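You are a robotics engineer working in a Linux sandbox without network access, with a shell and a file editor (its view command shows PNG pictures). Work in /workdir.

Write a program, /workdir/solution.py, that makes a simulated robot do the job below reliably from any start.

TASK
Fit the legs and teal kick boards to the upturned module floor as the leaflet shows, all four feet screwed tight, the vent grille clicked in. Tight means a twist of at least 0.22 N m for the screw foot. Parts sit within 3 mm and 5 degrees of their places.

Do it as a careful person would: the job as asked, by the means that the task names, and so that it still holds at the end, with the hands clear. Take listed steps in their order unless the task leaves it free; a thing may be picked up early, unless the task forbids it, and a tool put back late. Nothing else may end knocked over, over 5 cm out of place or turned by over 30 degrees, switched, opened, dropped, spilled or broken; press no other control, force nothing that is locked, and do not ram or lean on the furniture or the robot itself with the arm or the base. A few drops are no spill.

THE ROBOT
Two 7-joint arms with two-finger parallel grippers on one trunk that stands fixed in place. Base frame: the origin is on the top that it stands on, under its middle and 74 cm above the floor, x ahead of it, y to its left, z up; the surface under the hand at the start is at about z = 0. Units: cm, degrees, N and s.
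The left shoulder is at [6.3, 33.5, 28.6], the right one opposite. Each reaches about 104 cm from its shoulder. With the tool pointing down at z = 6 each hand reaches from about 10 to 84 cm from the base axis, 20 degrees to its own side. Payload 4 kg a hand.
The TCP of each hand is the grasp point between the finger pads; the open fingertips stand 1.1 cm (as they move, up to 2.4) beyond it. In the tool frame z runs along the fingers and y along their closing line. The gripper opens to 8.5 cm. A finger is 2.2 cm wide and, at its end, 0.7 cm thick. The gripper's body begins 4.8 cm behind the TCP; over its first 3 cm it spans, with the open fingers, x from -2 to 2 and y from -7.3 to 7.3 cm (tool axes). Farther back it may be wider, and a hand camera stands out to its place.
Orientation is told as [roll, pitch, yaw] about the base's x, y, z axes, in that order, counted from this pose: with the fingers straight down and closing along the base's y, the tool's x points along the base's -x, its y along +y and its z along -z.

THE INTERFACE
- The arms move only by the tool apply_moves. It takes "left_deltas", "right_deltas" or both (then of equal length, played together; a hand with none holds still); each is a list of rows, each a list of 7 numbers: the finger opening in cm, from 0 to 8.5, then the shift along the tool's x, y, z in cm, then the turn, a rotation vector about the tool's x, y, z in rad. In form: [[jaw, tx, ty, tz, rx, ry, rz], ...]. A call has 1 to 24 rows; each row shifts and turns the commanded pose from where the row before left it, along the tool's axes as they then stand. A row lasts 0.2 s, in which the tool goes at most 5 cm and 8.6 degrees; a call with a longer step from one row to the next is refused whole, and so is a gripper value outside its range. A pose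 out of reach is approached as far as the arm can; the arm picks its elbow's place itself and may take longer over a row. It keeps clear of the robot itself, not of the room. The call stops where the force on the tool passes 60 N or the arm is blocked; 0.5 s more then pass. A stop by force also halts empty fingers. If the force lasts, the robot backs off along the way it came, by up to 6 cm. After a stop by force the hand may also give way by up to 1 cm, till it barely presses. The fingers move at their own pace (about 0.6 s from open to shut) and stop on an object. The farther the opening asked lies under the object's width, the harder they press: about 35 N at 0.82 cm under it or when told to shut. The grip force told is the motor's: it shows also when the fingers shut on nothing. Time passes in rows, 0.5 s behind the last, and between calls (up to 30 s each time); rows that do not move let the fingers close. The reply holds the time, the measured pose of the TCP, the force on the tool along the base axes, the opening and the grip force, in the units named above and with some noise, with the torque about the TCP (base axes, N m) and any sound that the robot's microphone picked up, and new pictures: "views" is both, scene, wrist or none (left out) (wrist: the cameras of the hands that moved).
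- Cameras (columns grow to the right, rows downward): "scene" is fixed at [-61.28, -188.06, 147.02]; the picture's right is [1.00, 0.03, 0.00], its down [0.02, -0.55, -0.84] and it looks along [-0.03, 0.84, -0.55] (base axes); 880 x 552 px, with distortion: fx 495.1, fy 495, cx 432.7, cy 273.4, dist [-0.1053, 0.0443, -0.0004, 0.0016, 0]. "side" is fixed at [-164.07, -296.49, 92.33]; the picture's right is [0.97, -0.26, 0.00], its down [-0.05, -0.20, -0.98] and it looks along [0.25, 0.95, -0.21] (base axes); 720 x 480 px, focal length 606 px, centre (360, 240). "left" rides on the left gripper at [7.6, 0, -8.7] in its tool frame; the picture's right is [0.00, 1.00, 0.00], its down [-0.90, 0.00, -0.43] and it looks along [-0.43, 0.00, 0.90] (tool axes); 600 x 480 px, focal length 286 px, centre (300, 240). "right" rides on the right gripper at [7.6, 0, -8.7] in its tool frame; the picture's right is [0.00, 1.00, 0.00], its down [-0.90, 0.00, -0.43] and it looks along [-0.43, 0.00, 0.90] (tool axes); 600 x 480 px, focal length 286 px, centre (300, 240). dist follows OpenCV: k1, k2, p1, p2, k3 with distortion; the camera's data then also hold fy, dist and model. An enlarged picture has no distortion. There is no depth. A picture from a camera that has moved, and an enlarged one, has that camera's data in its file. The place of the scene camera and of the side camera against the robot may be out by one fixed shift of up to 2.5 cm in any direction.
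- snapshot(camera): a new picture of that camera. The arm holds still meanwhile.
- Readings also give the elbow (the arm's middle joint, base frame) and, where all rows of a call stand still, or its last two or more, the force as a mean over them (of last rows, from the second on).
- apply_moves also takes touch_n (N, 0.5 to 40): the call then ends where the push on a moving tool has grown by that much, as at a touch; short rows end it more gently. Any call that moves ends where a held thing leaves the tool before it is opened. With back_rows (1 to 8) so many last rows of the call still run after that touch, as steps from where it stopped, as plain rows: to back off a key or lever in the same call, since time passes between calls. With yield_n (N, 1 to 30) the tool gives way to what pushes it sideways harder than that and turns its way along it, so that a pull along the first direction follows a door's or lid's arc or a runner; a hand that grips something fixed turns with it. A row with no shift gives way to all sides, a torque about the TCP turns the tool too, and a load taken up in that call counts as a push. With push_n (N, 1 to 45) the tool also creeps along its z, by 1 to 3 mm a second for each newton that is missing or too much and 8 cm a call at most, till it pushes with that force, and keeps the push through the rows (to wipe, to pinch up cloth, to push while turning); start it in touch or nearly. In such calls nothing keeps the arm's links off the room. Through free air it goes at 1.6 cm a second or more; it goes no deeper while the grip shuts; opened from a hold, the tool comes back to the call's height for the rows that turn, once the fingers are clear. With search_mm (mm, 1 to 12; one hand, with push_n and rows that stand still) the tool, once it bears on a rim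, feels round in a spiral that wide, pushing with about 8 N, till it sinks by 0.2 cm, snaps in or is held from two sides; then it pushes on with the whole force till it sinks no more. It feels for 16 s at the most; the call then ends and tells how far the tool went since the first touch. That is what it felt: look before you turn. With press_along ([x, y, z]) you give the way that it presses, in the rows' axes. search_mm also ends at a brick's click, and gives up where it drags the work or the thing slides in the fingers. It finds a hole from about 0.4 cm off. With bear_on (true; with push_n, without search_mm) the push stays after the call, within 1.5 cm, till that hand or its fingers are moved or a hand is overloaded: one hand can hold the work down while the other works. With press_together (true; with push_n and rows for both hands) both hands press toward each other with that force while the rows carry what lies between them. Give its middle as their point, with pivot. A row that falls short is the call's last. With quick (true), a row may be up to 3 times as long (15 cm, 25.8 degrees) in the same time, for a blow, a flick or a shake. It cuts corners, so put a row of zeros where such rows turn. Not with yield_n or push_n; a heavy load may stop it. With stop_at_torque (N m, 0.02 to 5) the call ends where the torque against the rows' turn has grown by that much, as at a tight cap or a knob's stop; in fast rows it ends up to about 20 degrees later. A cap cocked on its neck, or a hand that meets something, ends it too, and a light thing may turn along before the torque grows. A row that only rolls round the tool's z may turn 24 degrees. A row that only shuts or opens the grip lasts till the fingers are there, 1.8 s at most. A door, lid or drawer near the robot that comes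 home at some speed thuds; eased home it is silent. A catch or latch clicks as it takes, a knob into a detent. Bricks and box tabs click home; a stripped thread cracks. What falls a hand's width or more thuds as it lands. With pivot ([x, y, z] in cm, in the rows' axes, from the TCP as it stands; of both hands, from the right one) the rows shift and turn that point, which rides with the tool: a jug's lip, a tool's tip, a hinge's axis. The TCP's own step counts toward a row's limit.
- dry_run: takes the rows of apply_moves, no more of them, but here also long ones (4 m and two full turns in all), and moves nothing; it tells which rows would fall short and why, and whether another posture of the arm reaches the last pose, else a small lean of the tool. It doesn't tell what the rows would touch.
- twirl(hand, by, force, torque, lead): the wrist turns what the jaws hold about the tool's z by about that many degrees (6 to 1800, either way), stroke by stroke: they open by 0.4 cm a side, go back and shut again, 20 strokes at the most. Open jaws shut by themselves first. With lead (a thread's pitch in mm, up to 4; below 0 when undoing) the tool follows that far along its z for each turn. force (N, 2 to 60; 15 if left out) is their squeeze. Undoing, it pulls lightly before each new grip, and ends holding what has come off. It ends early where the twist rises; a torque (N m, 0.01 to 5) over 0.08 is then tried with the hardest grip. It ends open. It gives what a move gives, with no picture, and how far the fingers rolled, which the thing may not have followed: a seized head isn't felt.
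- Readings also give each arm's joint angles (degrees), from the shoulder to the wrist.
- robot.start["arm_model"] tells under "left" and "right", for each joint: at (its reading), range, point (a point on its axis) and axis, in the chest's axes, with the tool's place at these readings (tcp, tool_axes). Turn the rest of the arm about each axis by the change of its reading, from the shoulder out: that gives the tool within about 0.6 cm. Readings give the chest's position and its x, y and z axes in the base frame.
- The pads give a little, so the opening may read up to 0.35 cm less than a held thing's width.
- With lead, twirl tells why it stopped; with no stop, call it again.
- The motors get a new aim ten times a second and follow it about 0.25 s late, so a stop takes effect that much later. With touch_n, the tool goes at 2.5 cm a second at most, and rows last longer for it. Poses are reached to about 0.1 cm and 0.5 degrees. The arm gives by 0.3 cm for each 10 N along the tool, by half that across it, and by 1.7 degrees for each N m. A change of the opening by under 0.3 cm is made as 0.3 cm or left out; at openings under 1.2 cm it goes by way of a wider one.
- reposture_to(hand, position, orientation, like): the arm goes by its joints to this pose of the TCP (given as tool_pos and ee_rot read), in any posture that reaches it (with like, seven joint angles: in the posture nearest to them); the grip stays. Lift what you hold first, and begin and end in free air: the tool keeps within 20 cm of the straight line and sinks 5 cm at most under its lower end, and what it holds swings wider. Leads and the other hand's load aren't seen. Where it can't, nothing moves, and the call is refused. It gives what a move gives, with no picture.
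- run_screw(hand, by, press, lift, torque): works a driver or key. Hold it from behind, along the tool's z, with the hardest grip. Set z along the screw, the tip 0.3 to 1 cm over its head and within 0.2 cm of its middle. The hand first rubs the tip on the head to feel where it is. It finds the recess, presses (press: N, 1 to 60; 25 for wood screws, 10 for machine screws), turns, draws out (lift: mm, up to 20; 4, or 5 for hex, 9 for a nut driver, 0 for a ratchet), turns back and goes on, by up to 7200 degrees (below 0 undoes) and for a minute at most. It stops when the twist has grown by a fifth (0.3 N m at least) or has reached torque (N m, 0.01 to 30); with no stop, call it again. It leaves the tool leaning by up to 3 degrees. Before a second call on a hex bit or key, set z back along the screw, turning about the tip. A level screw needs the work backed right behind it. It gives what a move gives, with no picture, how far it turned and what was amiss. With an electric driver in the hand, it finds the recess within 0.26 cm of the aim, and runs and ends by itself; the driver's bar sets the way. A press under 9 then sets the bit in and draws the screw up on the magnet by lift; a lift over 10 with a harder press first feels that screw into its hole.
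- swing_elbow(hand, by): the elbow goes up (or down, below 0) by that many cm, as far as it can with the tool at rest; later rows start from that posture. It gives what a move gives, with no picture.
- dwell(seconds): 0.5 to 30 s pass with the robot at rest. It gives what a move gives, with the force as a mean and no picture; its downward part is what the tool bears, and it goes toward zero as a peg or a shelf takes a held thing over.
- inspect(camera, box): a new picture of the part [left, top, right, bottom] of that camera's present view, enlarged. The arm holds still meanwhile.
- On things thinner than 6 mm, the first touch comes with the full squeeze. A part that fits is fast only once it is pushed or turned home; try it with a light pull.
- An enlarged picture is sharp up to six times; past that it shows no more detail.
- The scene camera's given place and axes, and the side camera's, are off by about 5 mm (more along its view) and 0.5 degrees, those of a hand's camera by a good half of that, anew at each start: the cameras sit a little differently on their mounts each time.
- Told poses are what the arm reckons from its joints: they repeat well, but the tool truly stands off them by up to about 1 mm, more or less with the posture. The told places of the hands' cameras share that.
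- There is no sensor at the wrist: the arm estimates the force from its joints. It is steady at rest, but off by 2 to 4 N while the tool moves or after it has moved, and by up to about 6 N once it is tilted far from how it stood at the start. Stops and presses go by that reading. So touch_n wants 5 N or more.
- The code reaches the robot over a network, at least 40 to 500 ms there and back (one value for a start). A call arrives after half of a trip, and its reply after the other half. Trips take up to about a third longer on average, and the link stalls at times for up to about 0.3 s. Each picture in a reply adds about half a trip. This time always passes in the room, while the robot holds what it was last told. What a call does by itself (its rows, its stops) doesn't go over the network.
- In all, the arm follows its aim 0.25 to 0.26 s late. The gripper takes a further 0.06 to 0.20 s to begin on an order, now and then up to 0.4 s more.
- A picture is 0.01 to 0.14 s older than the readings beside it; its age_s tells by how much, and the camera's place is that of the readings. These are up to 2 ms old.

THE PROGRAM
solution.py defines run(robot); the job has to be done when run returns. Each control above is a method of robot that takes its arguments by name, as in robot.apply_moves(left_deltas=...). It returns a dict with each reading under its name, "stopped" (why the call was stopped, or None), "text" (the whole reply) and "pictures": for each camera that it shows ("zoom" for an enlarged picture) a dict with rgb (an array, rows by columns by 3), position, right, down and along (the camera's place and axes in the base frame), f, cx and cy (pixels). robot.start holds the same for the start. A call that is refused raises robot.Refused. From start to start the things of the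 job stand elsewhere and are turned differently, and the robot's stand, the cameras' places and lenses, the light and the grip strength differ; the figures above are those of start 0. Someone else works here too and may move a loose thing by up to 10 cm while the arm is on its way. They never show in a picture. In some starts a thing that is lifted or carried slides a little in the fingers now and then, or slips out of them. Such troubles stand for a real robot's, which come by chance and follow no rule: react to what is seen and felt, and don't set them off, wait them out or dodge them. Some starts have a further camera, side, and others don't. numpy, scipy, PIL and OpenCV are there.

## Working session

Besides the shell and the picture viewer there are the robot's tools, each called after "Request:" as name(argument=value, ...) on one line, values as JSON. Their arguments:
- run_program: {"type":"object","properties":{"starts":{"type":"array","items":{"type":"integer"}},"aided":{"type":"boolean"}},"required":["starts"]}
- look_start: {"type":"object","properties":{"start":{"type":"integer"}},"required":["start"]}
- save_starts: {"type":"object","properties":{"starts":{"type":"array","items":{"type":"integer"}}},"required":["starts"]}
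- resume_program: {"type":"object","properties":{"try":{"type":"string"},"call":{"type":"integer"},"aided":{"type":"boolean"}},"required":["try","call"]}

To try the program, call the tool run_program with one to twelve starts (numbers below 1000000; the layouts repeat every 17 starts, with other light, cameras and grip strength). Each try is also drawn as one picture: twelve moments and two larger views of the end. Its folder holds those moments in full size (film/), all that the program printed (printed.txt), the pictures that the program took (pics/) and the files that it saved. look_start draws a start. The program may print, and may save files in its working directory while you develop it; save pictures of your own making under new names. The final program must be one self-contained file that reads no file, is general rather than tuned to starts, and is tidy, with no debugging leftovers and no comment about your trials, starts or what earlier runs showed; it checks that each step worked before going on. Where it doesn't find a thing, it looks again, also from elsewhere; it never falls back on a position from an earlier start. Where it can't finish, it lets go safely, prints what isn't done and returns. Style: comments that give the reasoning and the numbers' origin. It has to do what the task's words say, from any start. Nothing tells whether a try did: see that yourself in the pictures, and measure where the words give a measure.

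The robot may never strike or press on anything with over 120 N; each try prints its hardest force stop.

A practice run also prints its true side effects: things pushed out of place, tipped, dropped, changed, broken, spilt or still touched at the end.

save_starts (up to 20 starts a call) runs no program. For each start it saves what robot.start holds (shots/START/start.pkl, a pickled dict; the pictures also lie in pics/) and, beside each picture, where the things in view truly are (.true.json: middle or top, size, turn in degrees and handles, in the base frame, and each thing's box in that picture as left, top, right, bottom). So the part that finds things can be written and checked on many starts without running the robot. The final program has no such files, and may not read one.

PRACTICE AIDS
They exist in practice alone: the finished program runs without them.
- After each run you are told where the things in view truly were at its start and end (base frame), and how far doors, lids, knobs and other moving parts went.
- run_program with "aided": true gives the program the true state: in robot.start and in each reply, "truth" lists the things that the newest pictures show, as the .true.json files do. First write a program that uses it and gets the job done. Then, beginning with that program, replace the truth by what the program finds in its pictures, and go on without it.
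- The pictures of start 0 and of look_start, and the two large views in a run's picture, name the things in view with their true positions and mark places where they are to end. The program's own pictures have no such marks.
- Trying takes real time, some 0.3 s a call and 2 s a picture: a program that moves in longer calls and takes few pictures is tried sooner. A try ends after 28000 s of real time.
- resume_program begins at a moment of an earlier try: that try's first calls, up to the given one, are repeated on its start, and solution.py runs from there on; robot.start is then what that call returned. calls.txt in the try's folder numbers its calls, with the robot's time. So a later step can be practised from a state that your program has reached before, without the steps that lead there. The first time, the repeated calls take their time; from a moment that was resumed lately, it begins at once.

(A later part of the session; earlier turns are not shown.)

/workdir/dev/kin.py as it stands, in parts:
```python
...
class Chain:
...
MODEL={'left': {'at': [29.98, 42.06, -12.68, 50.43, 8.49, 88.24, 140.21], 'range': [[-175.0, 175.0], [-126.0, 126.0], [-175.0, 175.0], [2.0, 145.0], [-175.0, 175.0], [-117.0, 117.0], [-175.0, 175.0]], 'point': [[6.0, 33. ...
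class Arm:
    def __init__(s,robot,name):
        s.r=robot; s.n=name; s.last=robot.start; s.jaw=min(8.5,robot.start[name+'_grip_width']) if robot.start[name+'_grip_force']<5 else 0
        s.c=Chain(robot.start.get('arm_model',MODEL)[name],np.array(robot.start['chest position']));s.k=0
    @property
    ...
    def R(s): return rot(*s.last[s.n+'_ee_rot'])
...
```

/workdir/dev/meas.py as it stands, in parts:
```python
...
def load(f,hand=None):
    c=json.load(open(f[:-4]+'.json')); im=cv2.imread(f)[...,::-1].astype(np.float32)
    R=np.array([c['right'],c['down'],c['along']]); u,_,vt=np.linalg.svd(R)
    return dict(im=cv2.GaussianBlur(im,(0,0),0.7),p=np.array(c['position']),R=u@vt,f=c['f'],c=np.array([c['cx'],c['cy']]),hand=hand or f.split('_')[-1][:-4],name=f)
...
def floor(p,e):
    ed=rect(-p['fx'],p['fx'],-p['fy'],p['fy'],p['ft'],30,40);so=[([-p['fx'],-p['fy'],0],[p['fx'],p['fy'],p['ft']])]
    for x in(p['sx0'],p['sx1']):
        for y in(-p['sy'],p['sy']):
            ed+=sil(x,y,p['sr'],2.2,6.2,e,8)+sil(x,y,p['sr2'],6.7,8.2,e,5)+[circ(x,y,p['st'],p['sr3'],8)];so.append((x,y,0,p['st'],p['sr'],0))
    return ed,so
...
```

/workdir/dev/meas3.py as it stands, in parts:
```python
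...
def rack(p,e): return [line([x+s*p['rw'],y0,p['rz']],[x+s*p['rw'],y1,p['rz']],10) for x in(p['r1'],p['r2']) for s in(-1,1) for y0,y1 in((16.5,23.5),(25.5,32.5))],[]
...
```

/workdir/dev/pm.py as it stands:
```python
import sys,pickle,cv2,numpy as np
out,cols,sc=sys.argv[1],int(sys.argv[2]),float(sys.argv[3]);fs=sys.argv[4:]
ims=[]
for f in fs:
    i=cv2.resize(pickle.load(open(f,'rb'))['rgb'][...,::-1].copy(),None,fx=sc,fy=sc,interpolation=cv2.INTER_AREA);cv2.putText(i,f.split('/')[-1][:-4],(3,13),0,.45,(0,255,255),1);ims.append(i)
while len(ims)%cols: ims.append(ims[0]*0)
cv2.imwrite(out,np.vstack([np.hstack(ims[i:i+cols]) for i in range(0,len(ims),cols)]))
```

```bash
cd /workdir; cat runs/016_start0/printed.txt | grep -v "^right\|^chest\|^left_" | cut -c1-330; python dev/pm.py pics/m.png 2 1 runs/016_start0/v_*.pkl
```

```text
[ 0.03 -0.01  4.34]
e[0, 0.1, 0] l 409.8 [23.12, -5.22, 10.13] [0.0, 0.0, 89.9] F [-0.8, 0.7, 0.3] M [-0.03, -0.13, -0.06] w 0.0 26.3 q4,7 [108.7  23.3]  
[-0.02  0.13  2.8 ]
e[0, -0.15, 0] l 414.9 [23.17, -5.47, 10.09] [0.0, -0.1, 89.9] F [-0.7, 0.1, 1.0] M [-0.14, -0.03, 0.01] w 0.0 26.2 q4,7 [108.1  23. ]  
[ 0.03 -0.12  2.76]
e[0, 0.2, 0] l 419.9 [23.17, -5.11, 10.16] [0.0, -0.1, 89.9] F [0.4, 1.0, 1.8] M [-0.5, 0.0, -0.03] w 0.0 26.8 q4,7 [108.7  23. ]  
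[0.03 0.24 2.83]
[{'name': 'vent grille', 'centre': [43.9, -35.8, 0.9], 'size': [11.0, 1.8, 3.9], 'yaw': 137.0, 'tilt': 90, 'foot_top_z': [0.0, 1.8]}]
touch l 426.6 [23.18, -5.33, 6.81] [0.0, -0.1, 90.4] F [0.0, -0.2, 0.4] M [-0.13, 0.09, 0.08] w 0.0 26.0 q4,7 [110.  22.]  
[ 0.04  0.02 -0.52]
[{'name': 'vent grille', 'centre': [43.9, -35.8, 0.9], 'size': [11.0, 1.8, 3.9], 'yaw': 137.0, 'tilt': 90, 'foot_top_z': [0.0, 1.8]}]
push l 430.4 [23.22, -5.34, 6.55] [-0.1, 0.0, 90.0] F [-3.7, 6.2, 27.6] M [0.05, -0.01, 0.21] w 0.0 25.1 q4,7 [110.1  22.2]  
[ 0.08  0.01 -0.78] t angles: [-16.3, 6.0, 6.1, 111.4, -0.5, 62.7, -37.3]
left joints allow a turn about the tool's z of: [210.0, -250.0]
push l 433.0 [23.19, -5.35, 6.56] [0.0, 0.0, 89.8] F [-0.8, 0.9, 2.7] M [-0.09, -0.11, 0.2] w 0.0 24.7 q4,7 [110.   22.1] stopped in row 8 (left hand): the force on the tool changed by as much 
[ 0.05  0.   -0.77] gles: [-16.3, 6.0, 6.1, 111.4, -0.5, 62.7, -37.3]
left joints allow a turn about the tool's z of: [210.0, -250.0]
stopped in row 8 (left hand): the force on the tool changed by as much as was asked; the commanded pose now lies on the row's line, as far along as the tool got
[{'name': 'vent grille', 'centre': [43.9, -35.8, 0.9], 'size': [11.0, 1.8, 3.9], 'yaw': 137.0, 'tilt': 90, 'foot_top_z': [0.0, 1.8]}]
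pull l 435.5 [23.21, -5.35, 7.03] [0.0, 0.0, 89.9] F [-0.1, 0.5, 0.1] M [-0.22, -0.09, 0.16] w 0.0 26.7 q4,7 [110.   22.1]  
[{'name': 'vent grille', 'centre': [43.9, -35.8, 0.9], 'size': [11.0, 1.8, 3.9], 'yaw': 137.0, 'tilt': 90, 'foot_top_z': [0.0, 1.8]}]
```

View /workdir/pics/m.png

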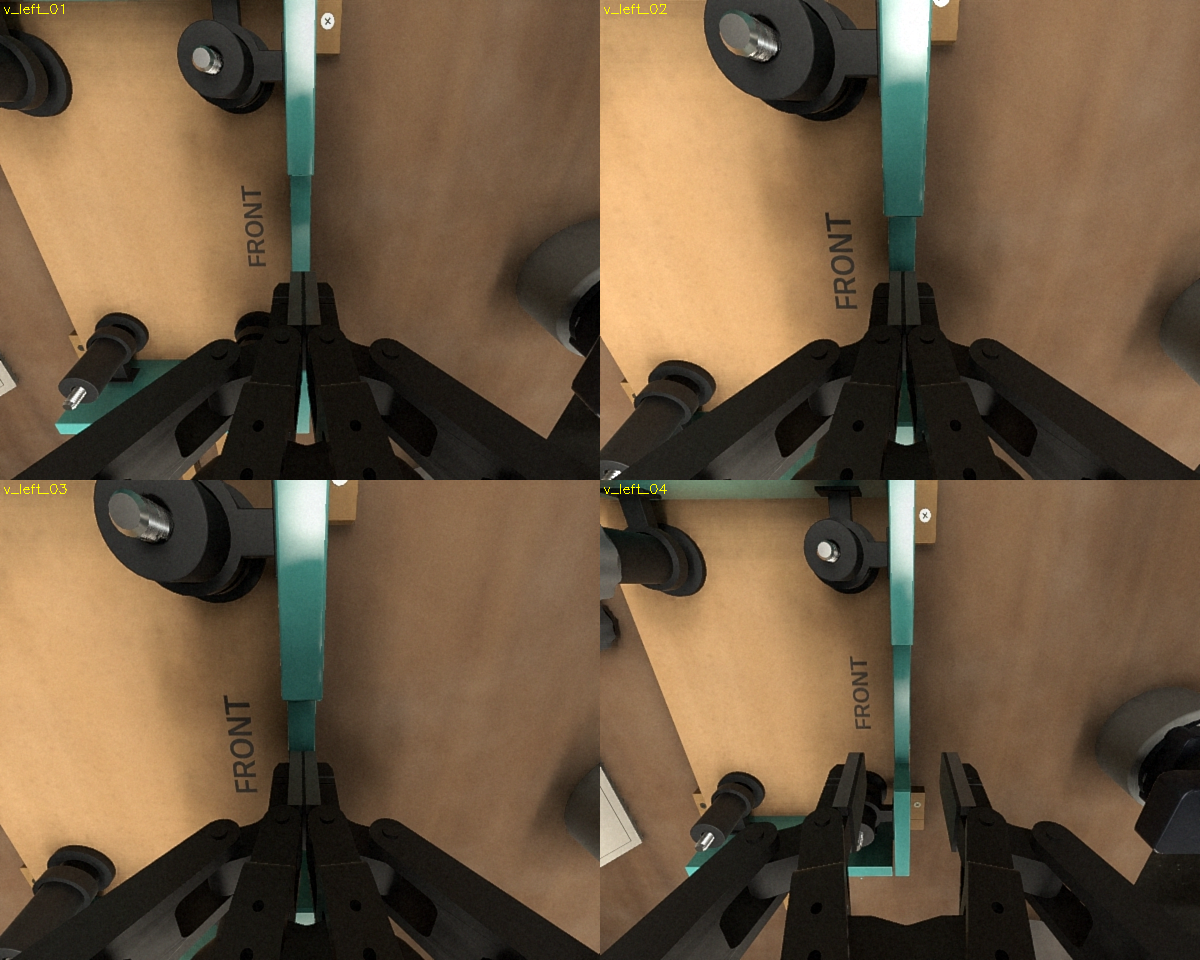

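```bash
cd /workdir && paste <(cut -c1-60 runs/015_start0/calls.txt) <(cut -c1-60 runs/016_start0/calls.txt) | sed -n '1p;60p;100p;140,180p'
```

```text
1 3.6 s reposture_to	1 3.6 s reposture_to
60 113.7 s apply_moves	60 113.7 s apply_moves
100 189.7 s apply_moves	100 189.7 s apply_moves
140 274.4 s apply_moves	140 274.4 s apply_moves
141 275.6 s apply_moves	141 275.6 s apply_moves
142 276.7 s apply_moves	142 276.7 s apply_moves
143 279.2 s apply_moves	143 279.2 s apply_moves
144 281.4 s apply_moves	144 281.4 s apply_moves
145 287.7 s apply_moves	145 287.7 s apply_moves
146 291.2 s apply_moves	146 291.2 s apply_moves
147 297.2 s apply_moves	147 297.2 s apply_moves
148 301.1 s apply_moves	148 301.1 s apply_moves
149 306.9 s apply_moves	149 306.9 s apply_moves
150 310.3 s apply_moves	150 310.3 s apply_moves
151 316.2 s apply_moves	151 316.2 s apply_moves
152 319.9 s apply_moves	152 319.9 s apply_moves
153 340.4 s twirl	153 340.4 s twirl
154 341.9 s apply_moves	154 341.9 s apply_moves
155 343.1 s apply_moves	155 343.1 s apply_moves
156 346.5 s reposture_to	156 346.5 s reposture_to
157 347.7 s apply_moves	157 347.7 s apply_moves
158 358.8 s reposture_to	158 358.8 s reposture_to
159 360.2 s apply_moves	159 360.2 s apply_moves
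160 362.3 s apply_moves	160 362.3 s apply_moves
161 364.6 s apply_moves	161 364.6 s apply_moves
162 366.3 s apply_moves	162 366.3 s apply_moves
163 367.5 s apply_moves	163 367.5 s apply_moves
164 384.4 s reposture_to	164 367.9 s reposture_to
165 385.6 s apply_moves	165 369.0 s apply_moves
166 388.9 s reposture_to	166 372.2 s reposture_to
167 390.2 s apply_moves	167 373.5 s apply_moves
168 391.3 s apply_moves	168 374.6 s apply_moves
169 394.4 s apply_moves	169 377.8 s apply_moves
170 396.2 s apply_moves	170 379.5 s apply_moves
171 397.9 s apply_moves	171 381.2 s apply_moves
172 399.2 s apply_moves	172 382.7 s apply_moves
173 400.4 s apply_moves	173 383.9 s apply_moves
174 401.7 s apply_moves	174 385.2 s apply_moves
175 412.0 s reposture_to	175 395.6 s reposture_to
176 418.6 s reposture_to	176 402.1 s reposture_to
177 419.9 s apply_moves	177 403.4 s apply_moves
178 421.0 s apply_moves	178 404.6 s apply_moves
179 422.2 s apply_moves	179 405.7 s apply_moves
180 423.5 s apply_moves	180 407.0 s apply_moves
```

```bash
mkdir -p /workdir/src && cd /workdir && cat > src/a_geom.py <<'EOF'
from functools import lru_cache
from itertools import product

import cv2
import numpy as np
from numpy.linalg import inv, norm
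from scipy.spatial.transform import Rotation

# ------------------------------------------------------------------------------- poses
# A pose is a 4 x 4 matrix, or a stack of them. Units are cm and degrees.

X, Y, Z = np.eye(3)
DOWN = np.diag([-1.0, 1, -1, 1])  # the tool at roll = pitch = yaw = 0


def pose(move=(0, 0, 0), turn=(0, 0, 0)):
    """The pose with this translation and this rotation vector (degrees)."""
    move, turn = np.broadcast_arrays(np.asarray(move, float), np.asarray(turn, float))
    T = np.tile(np.eye(4), move.shape[:-1] + (1, 1))
    T[..., :3, :3] = Rotation.from_rotvec(np.radians(turn).reshape(-1, 3)).as_matrix().reshape(move.shape + (3,))
    T[..., :3, 3] = move
    return T


def spin(axis, angle):
    return pose(turn=np.multiply.outer(angle, axis))


def apply(T, points):
    return points @ np.swapaxes(T[..., :3, :3], -1, -2) + T[..., None, :3, 3]


def turn_of(T):
    return np.degrees(Rotation.from_matrix(T[..., :3, :3]).as_rotvec())


def gap(A, B):
    """Distance and angle between two poses."""
    D = inv(A) @ B
    return norm(D[..., :3, 3], axis=-1), norm(turn_of(D), axis=-1)


def pointing(position, z):
    """A pose at this position whose z axis runs along z."""
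    axis = np.cross(Z, z) + 1e-9 * X
    return pose(position, axis / norm(axis) * np.degrees(np.arccos(z[2] / norm(z))))


def grid(*axes):
    return np.array(list(product(*axes)), float)


def steps(half, step):
    """Evenly spaced values from -half to half, at most a step apart."""
    return np.linspace(-half, half, int(np.ceil(2 * half / step)) + 1)


# ------------------------------------------------------------------------------ solids
# Every thing, the robot included, is a few boxes and tubes. The same solids serve to
# predict edges in a picture, to tell what hides what, and to keep the hands clear.

WOOD, TEAL, BLACK, GREY, OTHER = range(5)
BOX = -1.0  # in place of a tube's bore


class Solids:
    def __init__(self, T, half, bore, colour):
        self.T, self.half, self.bore, self.colour = T, half, bore, colour

    def __add__(self, other):
        return Solids(*map(np.concatenate, zip(vars(self).values(), vars(other).values())))

    def __getitem__(self, which):
        return Solids(*(field[which] for field in vars(self).values()))

    def __iter__(self):
        return zip(*vars(self).values())

    def moved(self, T):
        return Solids(T @ self.T, self.half, self.bore, self.colour)

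    def grown(self, by):
        return Solids(self.T, self.half + by, self.bore, self.colour)

    def local(self, points):
        return (points - self.T[:, None, :3, 3]) @ self.T[:, :3, :3]

    def distance(self, points):
        """Signed distance, solids by points. Bores count as filled."""
        q = np.abs(self.local(points))
        tube = self.bore >= 0
        q[tube, :, 0] = np.hypot(q[tube, :, 0], q[tube, :, 1])
        q[tube, :, 1] = -1e3
        q -= self.half[:, None]
        return norm(np.maximum(q, 0), axis=2) + np.minimum(q.max(axis=2), 0)

    def hide(self, points, eye):
        """Which points are hidden from the eye. The solids are shrunk by a hair, so that
        they don't hide the points on their own surface."""
        start = self.local(points)
        ray = self.local(eye[None]) - start + 1e-9
        half = self.half[:, None] - 0.03
        a, b = (-half - start) / ray, (half - start) / ray
        enter, leave = np.maximum(np.minimum(a, b).max(axis=2), 0), np.minimum(np.maximum(a, b).min(axis=2), 1)
        start, ray = start[..., :2], ray[..., :2]
        nearest = np.clip(-(start * ray).sum(axis=2) / (ray * ray).sum(axis=2), enter, leave)
        r_in, r_near, r_out = (norm(start + t[..., None] * ray, axis=2) for t in (enter, nearest, leave))
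        bore = self.bore[:, None]
        in_wall = (r_near < half[..., 0]) & (np.maximum(r_in, r_out) > bore + 0.03 * (bore > 0))
        return ((enter < leave) & ((bore < 0) | in_wall)).any(axis=0)

    def corners(self):
        """For each solid, points whose convex hull it is."""
        a = np.radians(np.arange(32) * 22.5)
        tube = np.c_[np.cos(a), np.sin(a), np.repeat([-1, 1], 16)]
        box = np.tile(grid((-1, 1), (-1, 1), (-1, 1)), (4, 1))
        return apply(self.T, np.where(self.bore[:, None, None] < 0, box, tube) * self.half[:, None])

    def skin(self, step):
        """Points all over the surface."""
        points = []
        for T, half, bore, _ in self:
            p = grid(*(steps(h, step) / h for h in half))
            p = p[np.abs(p).max(axis=1) > 0.999]
            if bore >= 0:
                p[:, :2] /= np.maximum(norm(p[:, :2], axis=1), 1)[:, None]
            points.append(apply(T, p * half))
        return np.vstack(points)


def box(x, y, z, colour=OTHER):
    """A box from its ranges along the axes; a single number is a range about zero."""
    ends = np.array([(-r, r) if np.isscalar(r) else sorted(r) for r in (x, y, z)], float)
    return Solids(pose(ends.mean(axis=1))[None], np.diff(ends).T / 2, np.array([BOX]), np.array([colour]))


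def tube(x, y, z, radius, colour=OTHER, bore=0.0):
    solid = box((x - radius, x + radius), (y - radius, y + radius), z, colour)
    solid.bore[0] = bore
    return solid


def link(a, b, radius, width=None):
    """A round bar from a to b, or with a width (half, along x) a flat one."""
    a, b = np.asarray(a, float), np.asarray(b, float)
    length = (-radius, norm(b - a) + radius)
    solid = tube(0, 0, length, radius) if width is None else box(width, radius, length)
    return solid.moved(pointing(a, b - a))


def join(solids):
    solids = list(solids)
    return sum(solids[1:], solids[0])


def fingertip(opening):
    """How far the tips stand beyond the TCP: they swing on 5.7 cm links, from 1.1 cm when
    open to 2.4 cm when shut."""
    return np.sqrt(5.7 ** 2 - (opening / 2 - 0.5) ** 2) - 3.25


@lru_cache(None)
def gripper(opening):
    """The hand in its tool frame. Pads, reach and camera are as told; the linkage and the
    wrist were measured in pictures from the other hand."""
    h, tip = opening / 2, fingertip(opening)
    crank = (0, 6.2 - 0.7 * (1 - h / 4.25) ** 2, -6.4 - 2.3 * h / 4.25)
    finger = (box(1.1, (h, h + 0.7), (tip - 3.8, tip))
              + box(1.0, (h + 0.3, h + 1.5), (tip - 4.5, tip - 1.3))
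              + box(1.4, (h + 0.2, h + 3.0), (tip - 5.7, tip - 3.5))
              + link((0, 1.3, -7.8), (0, h + 0.85, tip - 4.5), 0.65, 1.95)
              + link((0, h + 2.6, tip - 5.1), crank, 0.8, 1.1)
              + link((0, 3.1, -8.4), crank, 1.0, 1.5))
    return (finger + finger.moved(spin(Z, 180))
            + box(3.0, 4.2, (-14, -6.5))        # palm
            + box((-6.0, 0), 1.8, (-13, -9))    # plug
            + box((3, 9.6), 1.5, (-12, -8))     # camera
            + box((3, 7.8), 4.8, (-18.5, -14))  # sensor bar
            + tube(0, 0, (-35, -14), 4.7))      # wrist
EOF
cat > dev/h.py <<'EOF'
import sys,glob,pickle
exec(open('src/a_geom.py').read())
fs=['runs/007_start0/v_left_%dw.pkl'%k for k in (13,15,17,19,21)]+['runs/010_start0/v_right_02hover.pkl']
ims=[]
for f in fs:
    d=pickle.load(open(f,'rb'));im=d['rgb'][...,::-1].copy();im=np.clip(255*(im/255.)**.6,0,255).astype(np.uint8)
    T=np.eye(4);T[:3,:3]=d['tR'];T[:3,3]=d['tp'];R=np.array([d['right'],d['down'],d['along']])
    for P in gripper(d['w'])[:13].moved(T).corners():
        q=(P-d['position'])@R.T;q=q[q[:,2]>.5]
        if len(q)<3: continue
        u=q[:,:2]/q[:,2:]*d['f']+[d['cx'],d['cy']]
        cv2.polylines(im,[cv2.convexHull(u.astype(np.int32))],True,(0,255,0),1)
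    cv2.putText(im,str(d['w']),(5,260),0,.6,(0,255,255));ims.append(im[240:])
cv2.imwrite('pics/m.png',np.vstack([np.hstack(ims[i:i+2]) for i in (0,2,4)]))
import json
for h in('left','right'):
    from importlib import import_module
sys.path.insert(0,'dev');import kin
for h in('left','right'):
    c=kin.Chain(kin.MODEL[h],np.array([0.02,0.01,28.59]));print(h,c.sign,c.R0.round(2).tolist(),c.sh,c.l1,c.l2,c.l3)
EOF
python dev/h.py
```

```text
left [-1.  1.  1.  1.  1.  1.  1.] [[-1.0, -0.0, -0.0], [0.0, -1.0, -0.0], [-0.0, -0.0, 1.0]] [ 6.02 33.01 28.59] 42.07950103581851 31.438016722969408 30.949995375247155
right [ 1.  1. -1.  1. -1.  1. -1.] [[-1.0, -0.0, 0.0], [0.0, -1.0, 0.0], [0.0, 0.0, 1.0]] [  6.02 -32.99  28.59] 42.0791248593071 31.436691775694968 30.94999245788344
```

View /workdir/pics/m.png

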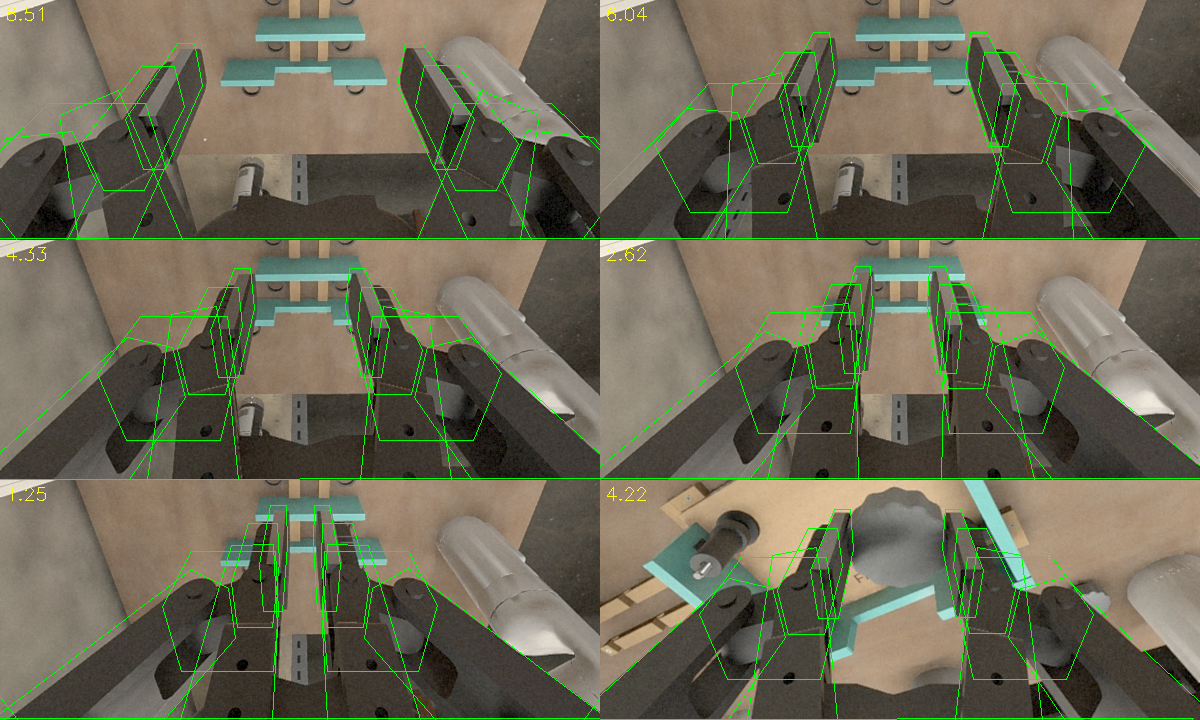

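```bash
cd /workdir && python - <<'EOF'
s=open('src/a_geom.py').read()
s=s.replace("""            + box(3.0, 4.2, (-14, -6.5))        # palm
""","""            + box(2.0, 3.5, (-8, -5.1))         # palm
            + box(3.7, 4.2, (-14, -6.6))
""")
open('src/a_geom.py','w').write(s)
EOF
cat > src/b_parts.py <<'EOF'


# ------------------------------------------------------------------------------- parts
# Sizes were measured by fitting these models to pictures. A part's frame stands on the
# middle of its underside as it is fitted, with x along its length.

FLOOR_TOP = 1.8
STUDS = grid((-5.8, 5.8), (-9.5, 9.5))
STUD_TOP = 8.5
EDGE_STEP = 0.35  # spacing of the points that stand for an edge


def segment(a, b):
    """Rows of [point, direction] along a straight edge."""
    a, b = np.asarray(a, float), np.asarray(b, float)
    n = max(1, int(norm(b - a) / EDGE_STEP))
    return np.c_[np.linspace(a, b, 2 * n + 1)[1::2], np.tile((b - a) / norm(b - a), (n, 1))]


def circle(radius, z):
    a = np.linspace(0, 2 * np.pi, max(10, int(2 * np.pi * radius / EDGE_STEP)), endpoint=False)
    return np.c_[radius * np.cos(a), radius * np.sin(a), z + 0 * a, -np.sin(a), np.cos(a), 0 * a]


def moved_edges(T, edges):
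    return np.c_[apply(T, edges[:, :3]), edges[:, 3:] @ T[:3, :3].T]


class Kind:
    """What is known of a kind of part: its solids, its edges, the poses it can rest in on
    a level top, and the turns that leave it looking the same."""

    def __init__(self, name, solids, rests=(np.eye(4),), symmetry=1, marks=()):
        self.name, self.solids, self.colour = name, solids, solids.colour[0]
        self.symmetry = spin(Z, np.arange(symmetry) * 360 / symmetry)
        self.skin = solids.skin(1.0)
        self.middle = (self.skin.min(axis=0) + self.skin.max(axis=0)) / 2 * Z
        self.rests = [self.grounded(T, 0.0) for T in rests]
        edges = list(marks)
        for i, (T, half, bore, _) in enumerate(solids):
            if bore < 0:
                ends = grid((-1, 1), (-1, 1), (-1, 1))
                own = [segment(a * half, b * half) for a, b in product(ends, ends) if sorted(b - a) == [0, 0, 2]]
            else:
                own = [circle(r, z) for r in (half[0], bore) if r > 0 for z in (-half[2], half[2])]
            own = moved_edges(T, np.vstack(own))
            seam = np.delete(solids.distance(own[:, :3]), i, axis=0).min(axis=0, initial=1) < 0.01
            edges.append(own[~seam])
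        self.fixed_edges = np.vstack(edges)

    def grounded(self, T, height):
        return pose((height - apply(T, self.skin)[:, 2].min()) * Z) @ T

    def edges(self, eye):
        """The edges, with the outlines that the tubes show to this eye."""
        edges = [self.fixed_edges]
        for T, (radius, _, half), _, _ in self.solids[(self.solids.bore >= 0) & (self.solids.half[:, 2] > 0.5)]:
            x, y, _ = apply(inv(T), eye[None])[0]
            for side in (-1, 1):
                a = np.arctan2(y, x) + side * np.arccos(min(1, radius / np.hypot(x, y)))
                foot = radius * np.array([np.cos(a), np.sin(a), 0])
                edges.append(moved_edges(T, segment(foot - half * Z, foot + half * Z)))
        return np.vstack(edges)


def rings(spacing, offset, z):
    """A board's two rings, on stems from its inner face."""
    return join(tube(x, offset, z, 1.73, BLACK, 1.38) + box((x - 0.6, x + 0.6), (0.6, offset - 1.5), z, BLACK)
                for x in (-spacing, spacing))


# The grille's faces each show three by four dark slots.
SLOTS = [segment((x + dx, y, z + dz), (x + ex, y, z + ez))
         for x, y, z in grid((-3.23, 0, 3.23), (-0.9, 0.9), 1.95 + 0.68 * (np.arange(4) - 1.5))
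         for dx, dz, ex, ez in ((-1.25, -0.185, 1.25, -0.185), (-1.25, 0.185, 1.25, 0.185),
                                (-1.44, -0.1, -1.44, 0.1), (1.44, -0.1, 1.44, 0.1))]

UPRIGHT = np.eye(4)
FLOOR = Kind('floor', box(10, 14, (0, FLOOR_TOP), WOOD) + join(tube(x, y, (FLOOR_TOP, STUD_TOP), 0.39) for x, y in STUDS))
LEG = Kind('leg', tube(0, 0, (0.45, 5.6), 1.29, BLACK, 0.45) + tube(0, 0, (0, 0.45), 2.1, BLACK), symmetry=24)
FOOT = Kind('foot', tube(0, 0, (0.7, 2.1), 2.1, GREY) + tube(0, 0, (0, 0.7), 1.2, GREY), symmetry=24)
SHORT = Kind('short board', box(8.5, 0.6, (0, 5.8), TEAL) + rings(5.8, 3.9, (1.2, 1.9)))
LONG = Kind('long board', box(5, 0.6, (0, 2.35), TEAL) + box((-14, -5), 0.6, (0, 5.8), TEAL)
            + box((5, 14), 0.6, (0, 5.8), TEAL) + rings(9.5, 3.5, (2.7, 3.4)))
GRILLE = Kind('grille', box(4.95, 0.65, (0.45, 3.9), GREY)
              + box(5.5, (0.65, 0.9), (0, 3.9), GREY) + box(5.5, (-0.9, -0.65), (0, 3.9), GREY),
              rests=(spin(X, 90), UPRIGHT), symmetry=2, marks=SLOTS)
# The leaflet stands like a tent; its printed side faces -x.
LEAFLET = Kind('leaflet', link((-9.65, 0, 0), (0, 0, 26.5), 0.05, 21).moved(UPRIGHT) if False else
               join(link((0, y, 0), (0, 0, 26.5), 0.05, 21) for y in (9.65, -9.65)).moved(spin(Z, 90)))


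class Part:
    def __init__(self, kind, T):
        self.kind, self.T = kind, T

    @property
    def solids(self):
        return self.kind.solids.moved(self.T)

    @property
    def middle(self):
        return apply(self.T, self.kind.middle[None])[0]
EOF
cat > src/d_arm.py <<'EOF'


# -------------------------------------------------------------------------------- arms

class Setback(Exception):
    """A step did not work out and may be tried again."""


class Arm:
    """One arm. The robot picks the elbow's place itself, so plans are made for the plain
    elbow-up posture, in which the arm has six joints and one solution for each pose."""

    # Joint ranges as told, for base, shoulder, elbow, forearm roll, wrist bend, wrist roll.
    # The wrist bend is kept on one side of straight, and short of where the camera comes
    # near the forearm.
    LOW = np.array([-170, -120, 8, -170, -1, -172])
    HIGH = np.array([170, 120, 143, 170, 105, 172])
    ROW = 4.6, 8.0  # a little under the longest row allowed

    def __init__(self, robot, name, readings):
        self.robot, self.name, self.readings = robot, name, readings
        model = robot.start['arm_model'][name]
        points = np.array(model['point']) + robot.start['chest position']
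        self.shoulder = np.r_[points[0, :2], points[1, 2]]
        self.upper, self.fore = norm(points[3] - points[1]), norm(points[5] - points[3])
        self.hand = norm(np.array(model['tcp']) - model['point'][5])
        self.roll_sign = np.sign(np.dot(model['axis'][6], model['tool_axes'][2]))
        self.jaw = 8.5
        self.load, self.hold = None, None  # the part in the hand, and its pose in the tool frame

    def reading(self, name):
        return np.array(self.readings[f'{self.name}_{name}'])

    @property
    def T(self):
        turn = Rotation.from_euler('xyz', self.reading('ee_rot'), degrees=True)
        return pose(self.reading('tool_pos'), turn.as_rotvec(degrees=True)) @ DOWN

    @property
    def width(self):
        return float(self.reading('grip_width'))

    def joints(self, T):
        w = T[..., :3, 3] - self.hand * T[..., :3, 2] - self.shoulder
        bend = np.arccos(np.clip(((w * w).sum(axis=-1) - self.upper ** 2 - self.fore ** 2)
                                 / (2 * self.upper * self.fore), -1, 1))
        heading = np.arctan2(w[..., 1], w[..., 0])
        rise = (np.arctan2(np.hypot(w[..., 0], w[..., 1]), w[..., 2])
                - np.arctan2(self.fore * np.sin(bend), self.upper + self.fore * np.cos(bend)))
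        W = spin(Y, -np.degrees(rise + bend)) @ spin(Z, -np.degrees(heading)) @ T @ spin(Z, 180)
        return np.degrees(np.stack([heading, rise, bend, np.arctan2(W[..., 1, 2], W[..., 0, 2]),
                                    np.arccos(np.clip(W[..., 2, 2], -1, 1)),
                                    np.arctan2(W[..., 2, 1], -W[..., 2, 0])], axis=-1))

    def frames(self, q):
        """The poses of elbow and tool at these joint angles."""
        q = np.moveaxis(q, -1, 0)
        elbow = pose(self.shoulder) @ spin(Z, q[0]) @ spin(Y, q[1]) @ pose(self.upper * Z) @ spin(Y, q[2])
        return elbow, (elbow @ pose(self.fore * Z) @ spin(Z, q[3]) @ spin(Y, q[4]) @ spin(Z, q[5] + 180)
                       @ pose(self.hand * Z))

    def strain(self, T):
        """0 for a comfortable pose, rising to about 1 at a joint's limit, infinite beyond."""
        q = self.joints(T)
        room = np.minimum(q - self.LOW, self.HIGH - q)
        tight = np.maximum(0, 1 - room / [20, 20, 12, 60, 15, 30]) ** 2
        return np.where(room.min(axis=-1) > 0, tight.sum(axis=-1), np.inf)

    def posture(self):
        """The present joint angles, with the wrist roll on the side where it really is."""
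        q = self.joints(self.T)
        q[5] += 360 * np.round((self.roll_sign * self.reading('joint angles')[6] - q[5]) / 360)
        return q

    def sweep(self, a, b):
        """The tool's poses, row by row, as the joints go evenly from a to b."""
        fine = self.frames(np.linspace(a, b, 21))[1]
        n = max(1, int(np.ceil(20 * (np.array(gap(fine[:-1], fine[1:])).T / self.ROW).max())))
        return self.frames(np.linspace(a, b, n + 1))[1][1:]

    def limbs(self):
        """Base, upper arm and forearm as they stand now; the tubes are 9 cm thick."""
        elbow, wrist = self.reading('elbow'), apply(self.T, -self.hand * Z[None])[0]
        return (tube(*self.shoulder[:2], (0, self.shoulder[2] + 5), 5.2)
                + link(self.shoulder, elbow, 5.2) + link(elbow, wrist, 4.8))

    def hand_solids(self):
        return gripper(round(min(self.width, 8.5), 1)).moved(self.T)

    def call(self, method, **arguments):
        reply = getattr(self.robot, method)(**arguments)
        self.readings.update(reply)
        if self.load:
            self.load.T = self.T @ self.hold
        return reply

    def play(self, moves, **options):
        """Runs moves, given as poses in the tool frame, and tells why they were stopped."""
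        rows = [[self.jaw, *D[:3, 3].tolist(), *np.radians(turn_of(D)).tolist()] for D in moves]
        return self.call('apply_moves', **{self.name + '_deltas': rows}, **options)

    def follow(self, path, **options):
        """Goes along poses that lie a row apart. Returns why it was stopped, or None."""
        for i in range(0, len(path), 24):
            poses = np.concatenate([self.T[None], path[i:i + 24]])
            if (np.array(gap(poses[0], poses[1])) > (4.95, 8.55)).any():
                return 'off its path'
            stopped = self.play(inv(poses[:-1]) @ poses[1:], **options)['stopped']
            if stopped:
                return stopped

    def line(self, goal, step=ROW[0], **options):
        """Goes straight to the goal, in rows of at most this length."""
        start = self.T
        D = inv(start) @ goal
        n = max(1, int(np.ceil(max(np.array(gap(start, goal)) / (step, self.ROW[1])))))
        share = np.arange(1, n + 1)[:, None] / n
        return self.follow(start @ pose(share * D[:3, 3], share * turn_of(D)), **options)

    def settle(self, goal):
        """One move ends up to 1 mm off; a correction or two bring that to 0.4 mm."""
        for _ in range(3):
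            if (np.array(gap(self.T, goal)) < (0.04, 0.3)).all():
                break
            self.line(goal)

    def set_jaw(self, opening):
        self.jaw = opening
        return self.play([UPRIGHT])
EOF
python - <<'EOF'
import pickle,types
exec(''.join(open(f'/workdir/src/{f}.py').read() for f in('a_geom','b_parts','d_arm')))
np.set_printoptions(precision=1,suppress=True,linewidth=150)
for s in (0,1,4,10,15):
  st=pickle.load(open(f'/workdir/shots/{s}/start.pkl','rb'));r=types.SimpleNamespace(start=st)
  for n in('left','right'):
    a=Arm(r,n,st);print(s,n,a.posture(),a.reading('joint angles'),a.roll_sign,np.array(gap(a.frames(a.posture())[1],a.T)))
print(a.upper,a.fore,a.hand,[ (k.name,len(k.fixed_edges),len(k.skin)) for k in (FLOOR,LEG,FOOT,SHORT,LONG,GRILLE,LEAFLET)],len(gripper(4.).skin(1.)))
print(LEAFLET.solids.corners()[0,:8])
EOF
```

```text
0 left [-35.3  41.3  50.8   0.   87.9 144.7] [ 30.   42.1 -12.7  50.4   8.5  88.2 140.2] 1.0 [0. 0.]
0 right [-23.5  11.5  95.8   0.   72.7 156.5] [   9.    12.9   40.9   96.8   -8.8   73.5 -146.4] -1.0 [0. 0.]
1 left [   7.2   28.6   76.4    0.1   75.  -172.7] [  19.    33.1   46.1   77.5  -23.6   79.1 -153.2] 1.0 [0. 0.]
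1 right [  32.    20.8   74.6    0.    84.6 -148. ] [ 18.4  22.4 -21.1  73.9   7.9  85.2 141.3] -1.0 [0. 0.]
4 left [-28.3  42.   56.    0.   82.  151.8] [ 17.8  44.3 -24.5  55.2  17.   83.6 142.2] 1.0 [0. 0.]
4 right [-20.   26.3  77.9  -0.1  75.8 160.1] [   9.4   31.6   50.3   79.2  -24.1   80.2 -139.4] -1.0 [0. 0.]
10 left [-45.9  37.   46.1   0.   96.8 134.2] [ 49.   36.9   7.9  46.4  -4.8  96.9 136.8] 1.0 [0. 0.]
10 right [-33.2  23.6  76.    0.   80.4 146.8] [ -14.1   24.8   30.7   76.8  -12.5   81.6 -135.7] -1.0 [0. 0.]
15 left [-41.4  49.4  40.1   0.   90.5 138.6] [ 36.3  50.5 -15.9  39.6  12.2  91.  133.6] 1.0 [0. 0.]
15 right [-71.9  25.   84.1   0.   70.9 108.1] [-55.1  26.   26.   84.8 -11.7  71.9 -97.6] -1.0 [0. 0.]
42.0764684829894 31.445899573712307 30.95003231016084 [('floor', 608, 1442), ('leg', 107, 164), ('foot', 95, 124), ('short board', 512, 434), ('long board', 666, 590), ('grille', 686, 378), ('leaflet', 1600, 5160)] 2910
[[ -9.6 -21.   -0.1]
 [  0.1 -21.   26.5]
 [ -9.7 -21.   -0. ]
 [ -0.  -21.   26.6]
 [ -9.6  21.   -0.1]
 [  0.1  21.   26.5]
 [ -9.7  21.   -0. ]
 [ -0.   21.   26.6]]
```

```bash
cd /workdir && python - <<'EOF'
s=open('src/b_parts.py').read()
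s=s.replace("""LEAFLET = Kind('leaflet', link((-9.65, 0, 0), (0, 0, 26.5), 0.05, 21).moved(UPRIGHT) if False else
               join(link((0, y, 0), (0, 0, 26.5), 0.05, 21) for y in (9.65, -9.65)).moved(spin(Z, 90)))""","""LEAFLET = Kind('leaflet', join(link((0, y, 0), (0, 0, 26.5), 0.05, 21) for y in (9.65, -9.65)).moved(spin(Z, 90)))""")
open('src/b_parts.py','w').write(s)
EOF
cat > src/e_moves.py <<'EOF'


# ------------------------------------------------------------------------ moving about

TABLE = box((-15, 80), 150, (-4, 0))
POLE = tube(0, 0, (0, 100), 3.0) + tube(0, 0, (0, 4), 6.0)
# The jig, in the floor's frame: corner blocks, and the two rails of the board rack.
JIG = (join(box((8 * x, 12 * x), (12 * y, 16 * y), (0, 1.5)) for x, y in grid((-1, 1), (-1, 1)))
       + join(box((x - 0.9, x + 0.9), (17, 42), (0, 1.25)) for x in (-0.5, 4.5)))
# A shelf rack stands beyond the bench's left end.
SHELF = box((-7, 60), (64, 120), (0, 120))


def tool_at(x, y, z, yaw, lean=0.0):
    """A tool pose that points down. The camera looks toward the heading yaw; a lean swings
    the fingers that way too, which lifts the camera's side."""
    return pose((x, y, z), yaw * Z) @ DOWN @ spin(Y, -lean)


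@lru_cache(None)
def probe(opening):
    """Points on the hand, dense on the fingers and sparser on the body."""
    solids = gripper(opening)
    return np.vstack([solids[:12].skin(1.2), solids[12:].skin(3.0)])


def clearance(points, obstacles):
    near = obstacles.distance(points[::12]).min(axis=1) < 7
    return min(4.0, obstacles[near].distance(points).min(initial=4.0))


class Cell:
    """The two arms and what is known to stand about them."""

    def __init__(self, robot):
        readings = dict(robot.start)
        self.left, self.right = self.arms = [Arm(robot, name, readings) for name in ('left', 'right')]
        self.floor = self.leaflet = None
        self.loose, self.fitted = [], []

    def other(self, arm):
        return self.right if arm is self.left else self.left

    def obstacles(self, arm, leave_out=(), alone=False):
        """All that the arm must not touch. Where the size is known only roughly, or the
        robot itself would refuse to come nearer, the solid is grown."""
        solids = TABLE + POLE.grown(1.5) + join(a.limbs()[:1] for a in self.arms).grown(1.0)
        if not alone:
            solids += (self.other(arm).limbs() + self.other(arm).hand_solids()).grown(2.5)
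        # Until the leaflet is found, the whole back of the bench is taken to be as high as it.
        solids += self.leaflet.solids.grown(1.0) if self.leaflet else box((48, 80), 150, (0, 27))
        if self.floor:
            solids += self.floor.solids + (JIG + SHELF).moved(self.floor.T)
        for part in self.loose + self.fitted:
            if part not in leave_out and part is not arm.load:
                solids += part.solids
        return solids

    def room(self, arm, poses, obstacles, opening, carried=()):
        """The least clearance, up to 4 cm, of hand, forearm and carried points over these poses."""
        points = np.vstack([probe(round(opening, 1)), np.reshape(carried, (-1, 3))])
        forearm = apply(arm.frames(arm.joints(poses))[0], np.outer(np.linspace(0, arm.fore, 7), Z))
        return min(clearance(apply(poses, points).reshape(-1, 3), obstacles),
                   obstacles.distance(forearm.reshape(-1, 3)).min() - 5)

    def route(self, arm, goal):
        """A free path to the goal: direct if possible, else by way of higher poses, and of
        one drawn in from the leaflet. None if there is none."""
        obstacles = self.obstacles(arm)
        carried = apply(arm.hold, arm.load.kind.skin) if arm.load else ()
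        opening = arm.width if arm.load else max(arm.width, arm.jaw)
        start, end = arm.posture(), arm.joints(goal)
        wanted = min(2.0, self.room(arm, np.array([arm.T, goal]), obstacles, opening, carried) - 0.2)
        for inward, height in product((False, True), (0, 17, 24, 33)):
            stops = [start, end]
            for i, T in ((1, arm.T), (-1, goal)):
                lifted = pose(max(0, height - T[2, 3]) * Z) @ T
                q = arm.joints(lifted)
                if 0 < height - T[2, 3] and np.isfinite(arm.strain(lifted)) and np.abs(q - stops[i - 1 + (i < 0)]).max() < 60:
                    stops.insert(i, q)
            if inward:
                k = 2 if len(stops) > 2 and height > arm.T[2, 3] else 1
                halfway = (stops[k - 1] + stops[k]) / 2
                halfway[1:3] = 5, 110  # the wrist 30 cm out from the shoulder and 30 cm above it
                halfway[4] = 65
                stops.insert(k, halfway)
            path = np.concatenate([arm.sweep(a, b) for a, b in zip(stops, stops[1:])])
            if all(self.room(arm, path[i:i + 4], obstacles, opening, carried) > wanted for i in range(0, len(path), 4)):
                return path

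    def travel(self, arm, goal):
        path = self.route(arm, goal) if np.isfinite(arm.strain(goal)) else None
        if path is None:
            raise Setback(f'no free way for the {arm.name} hand')
        stopped = arm.follow(path)
        if stopped or (np.array(gap(arm.T, goal)) > (0.6, 2.5)).any():
            raise Setback(f'the {arm.name} hand did not get there ({stopped or "out of reach"})')

    def park(self, arm):
        """Takes the arm aside, to 48 cm from the floor's middle on its own side."""
        side = np.sign(arm.shoulder[1])
        goal = tool_at(28, self.floor.T[1, 3] + 48 * side, 32, 0)
        if gap(arm.T, goal)[0] > 3:
            goal = goal @ spin(Z, np.clip(arm.posture()[5], -120, 120) - arm.joints(goal)[5])
            self.travel(arm, goal)
EOF
cat > dev/t.py <<'EOF'

import pickle,time
np.set_printoptions(precision=1,suppress=True,linewidth=170)
def run(robot):
    c=Cell(robot);L,R=c.arms;V=[];seen={}
    def note(r):
        for o in r.get('truth') or []: seen[(o['name'],round(o['centre'][0]/2),round(o['centre'][1]/2))]=o
    note(robot.start)
    def look(a,tag):
        r=a.play([UPRIGHT],views='wrist');note(r)
        V.append(dict(tag=tag,hand=a.name,pic=r['pictures'][a.name],readings={k:v for k,v in a.readings.items() if k.startswith(('left','right'))}))
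    def go(a,T,tag):
        t=time.time()
        try: c.travel(a,T)
        except Setback as e: print('!!',tag,e,T[:3,3],a.joints(T))
        print(tag,a.name[0],a.readings['time'],'%.1f'%(time.time()-t),np.array(gap(a.T,T)),a.posture(),a.reading('joint angles'))
        if tag: look(a,tag)
    for a in c.arms: a.line(pose((32-a.T[2,3])*Z)@a.T)
    go(R,tool_at(30,-40,32,90),'first');go(L,tool_at(30,18,32,270),'first')
    by=lambda n:[o for o in seen.values() if o['name'].endswith(n)]
    f=by('floor')[0]['centre'];c.floor=Part(FLOOR,pose((f[0],f[1],0)));fy=f[1]
    c.park(L)
    for y,z,yaw in((-47,30,90),(-20,30,90),(2,18,90),(0,18,180),(-2,18,270),(-6,30,270),(-33,30,270)):
        go(R,tool_at(32,fy+y,z,yaw),'low' if z<20 else 'high')
    o=by('leaflet')[0];c.leaflet=Part(LEAFLET,pose((*o['centre'][:2],0),(o['yaw']+90)*Z))
    g=by('grille')[0]
    for side in(90,-90):
        h=g['yaw']+side;d=np.array([np.cos(np.radians(h)),np.sin(np.radians(h))])
        opts=[tool_at(*(np.array(g['centre'][:2])-d*b),z,h+dh,l) for z in (13,17) for l in (0,15,30) for b in (5,8) for dh in (0,25,-25)]
        ob=c.obstacles(R);opts=[T for T in opts if R.strain(T)<.7 and c.room(R,T[None],ob,8.5)>1.5]
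        if opts: go(R,opts[0],'side%d'%side)
        else: print('no side',side)
    c.park(R)
    for y,z,yaw in((42,30,270),(14,30,270),(-2,18,270),(0,18,180),(2,18,90),(23,30,90)):
        go(L,tool_at(32,fy+y,z,yaw),'low' if z<20 else 'high')
    pickle.dump(dict(views=V,truth=list(seen.values()),start={k:v for k,v in robot.start.items() if k not in('pictures','truth')}),open('survey.pkl','wb'))
EOF
cat src/a_geom.py src/b_parts.py src/d_arm.py src/e_moves.py dev/t.py > solution.py
```

```text
(no output)
```

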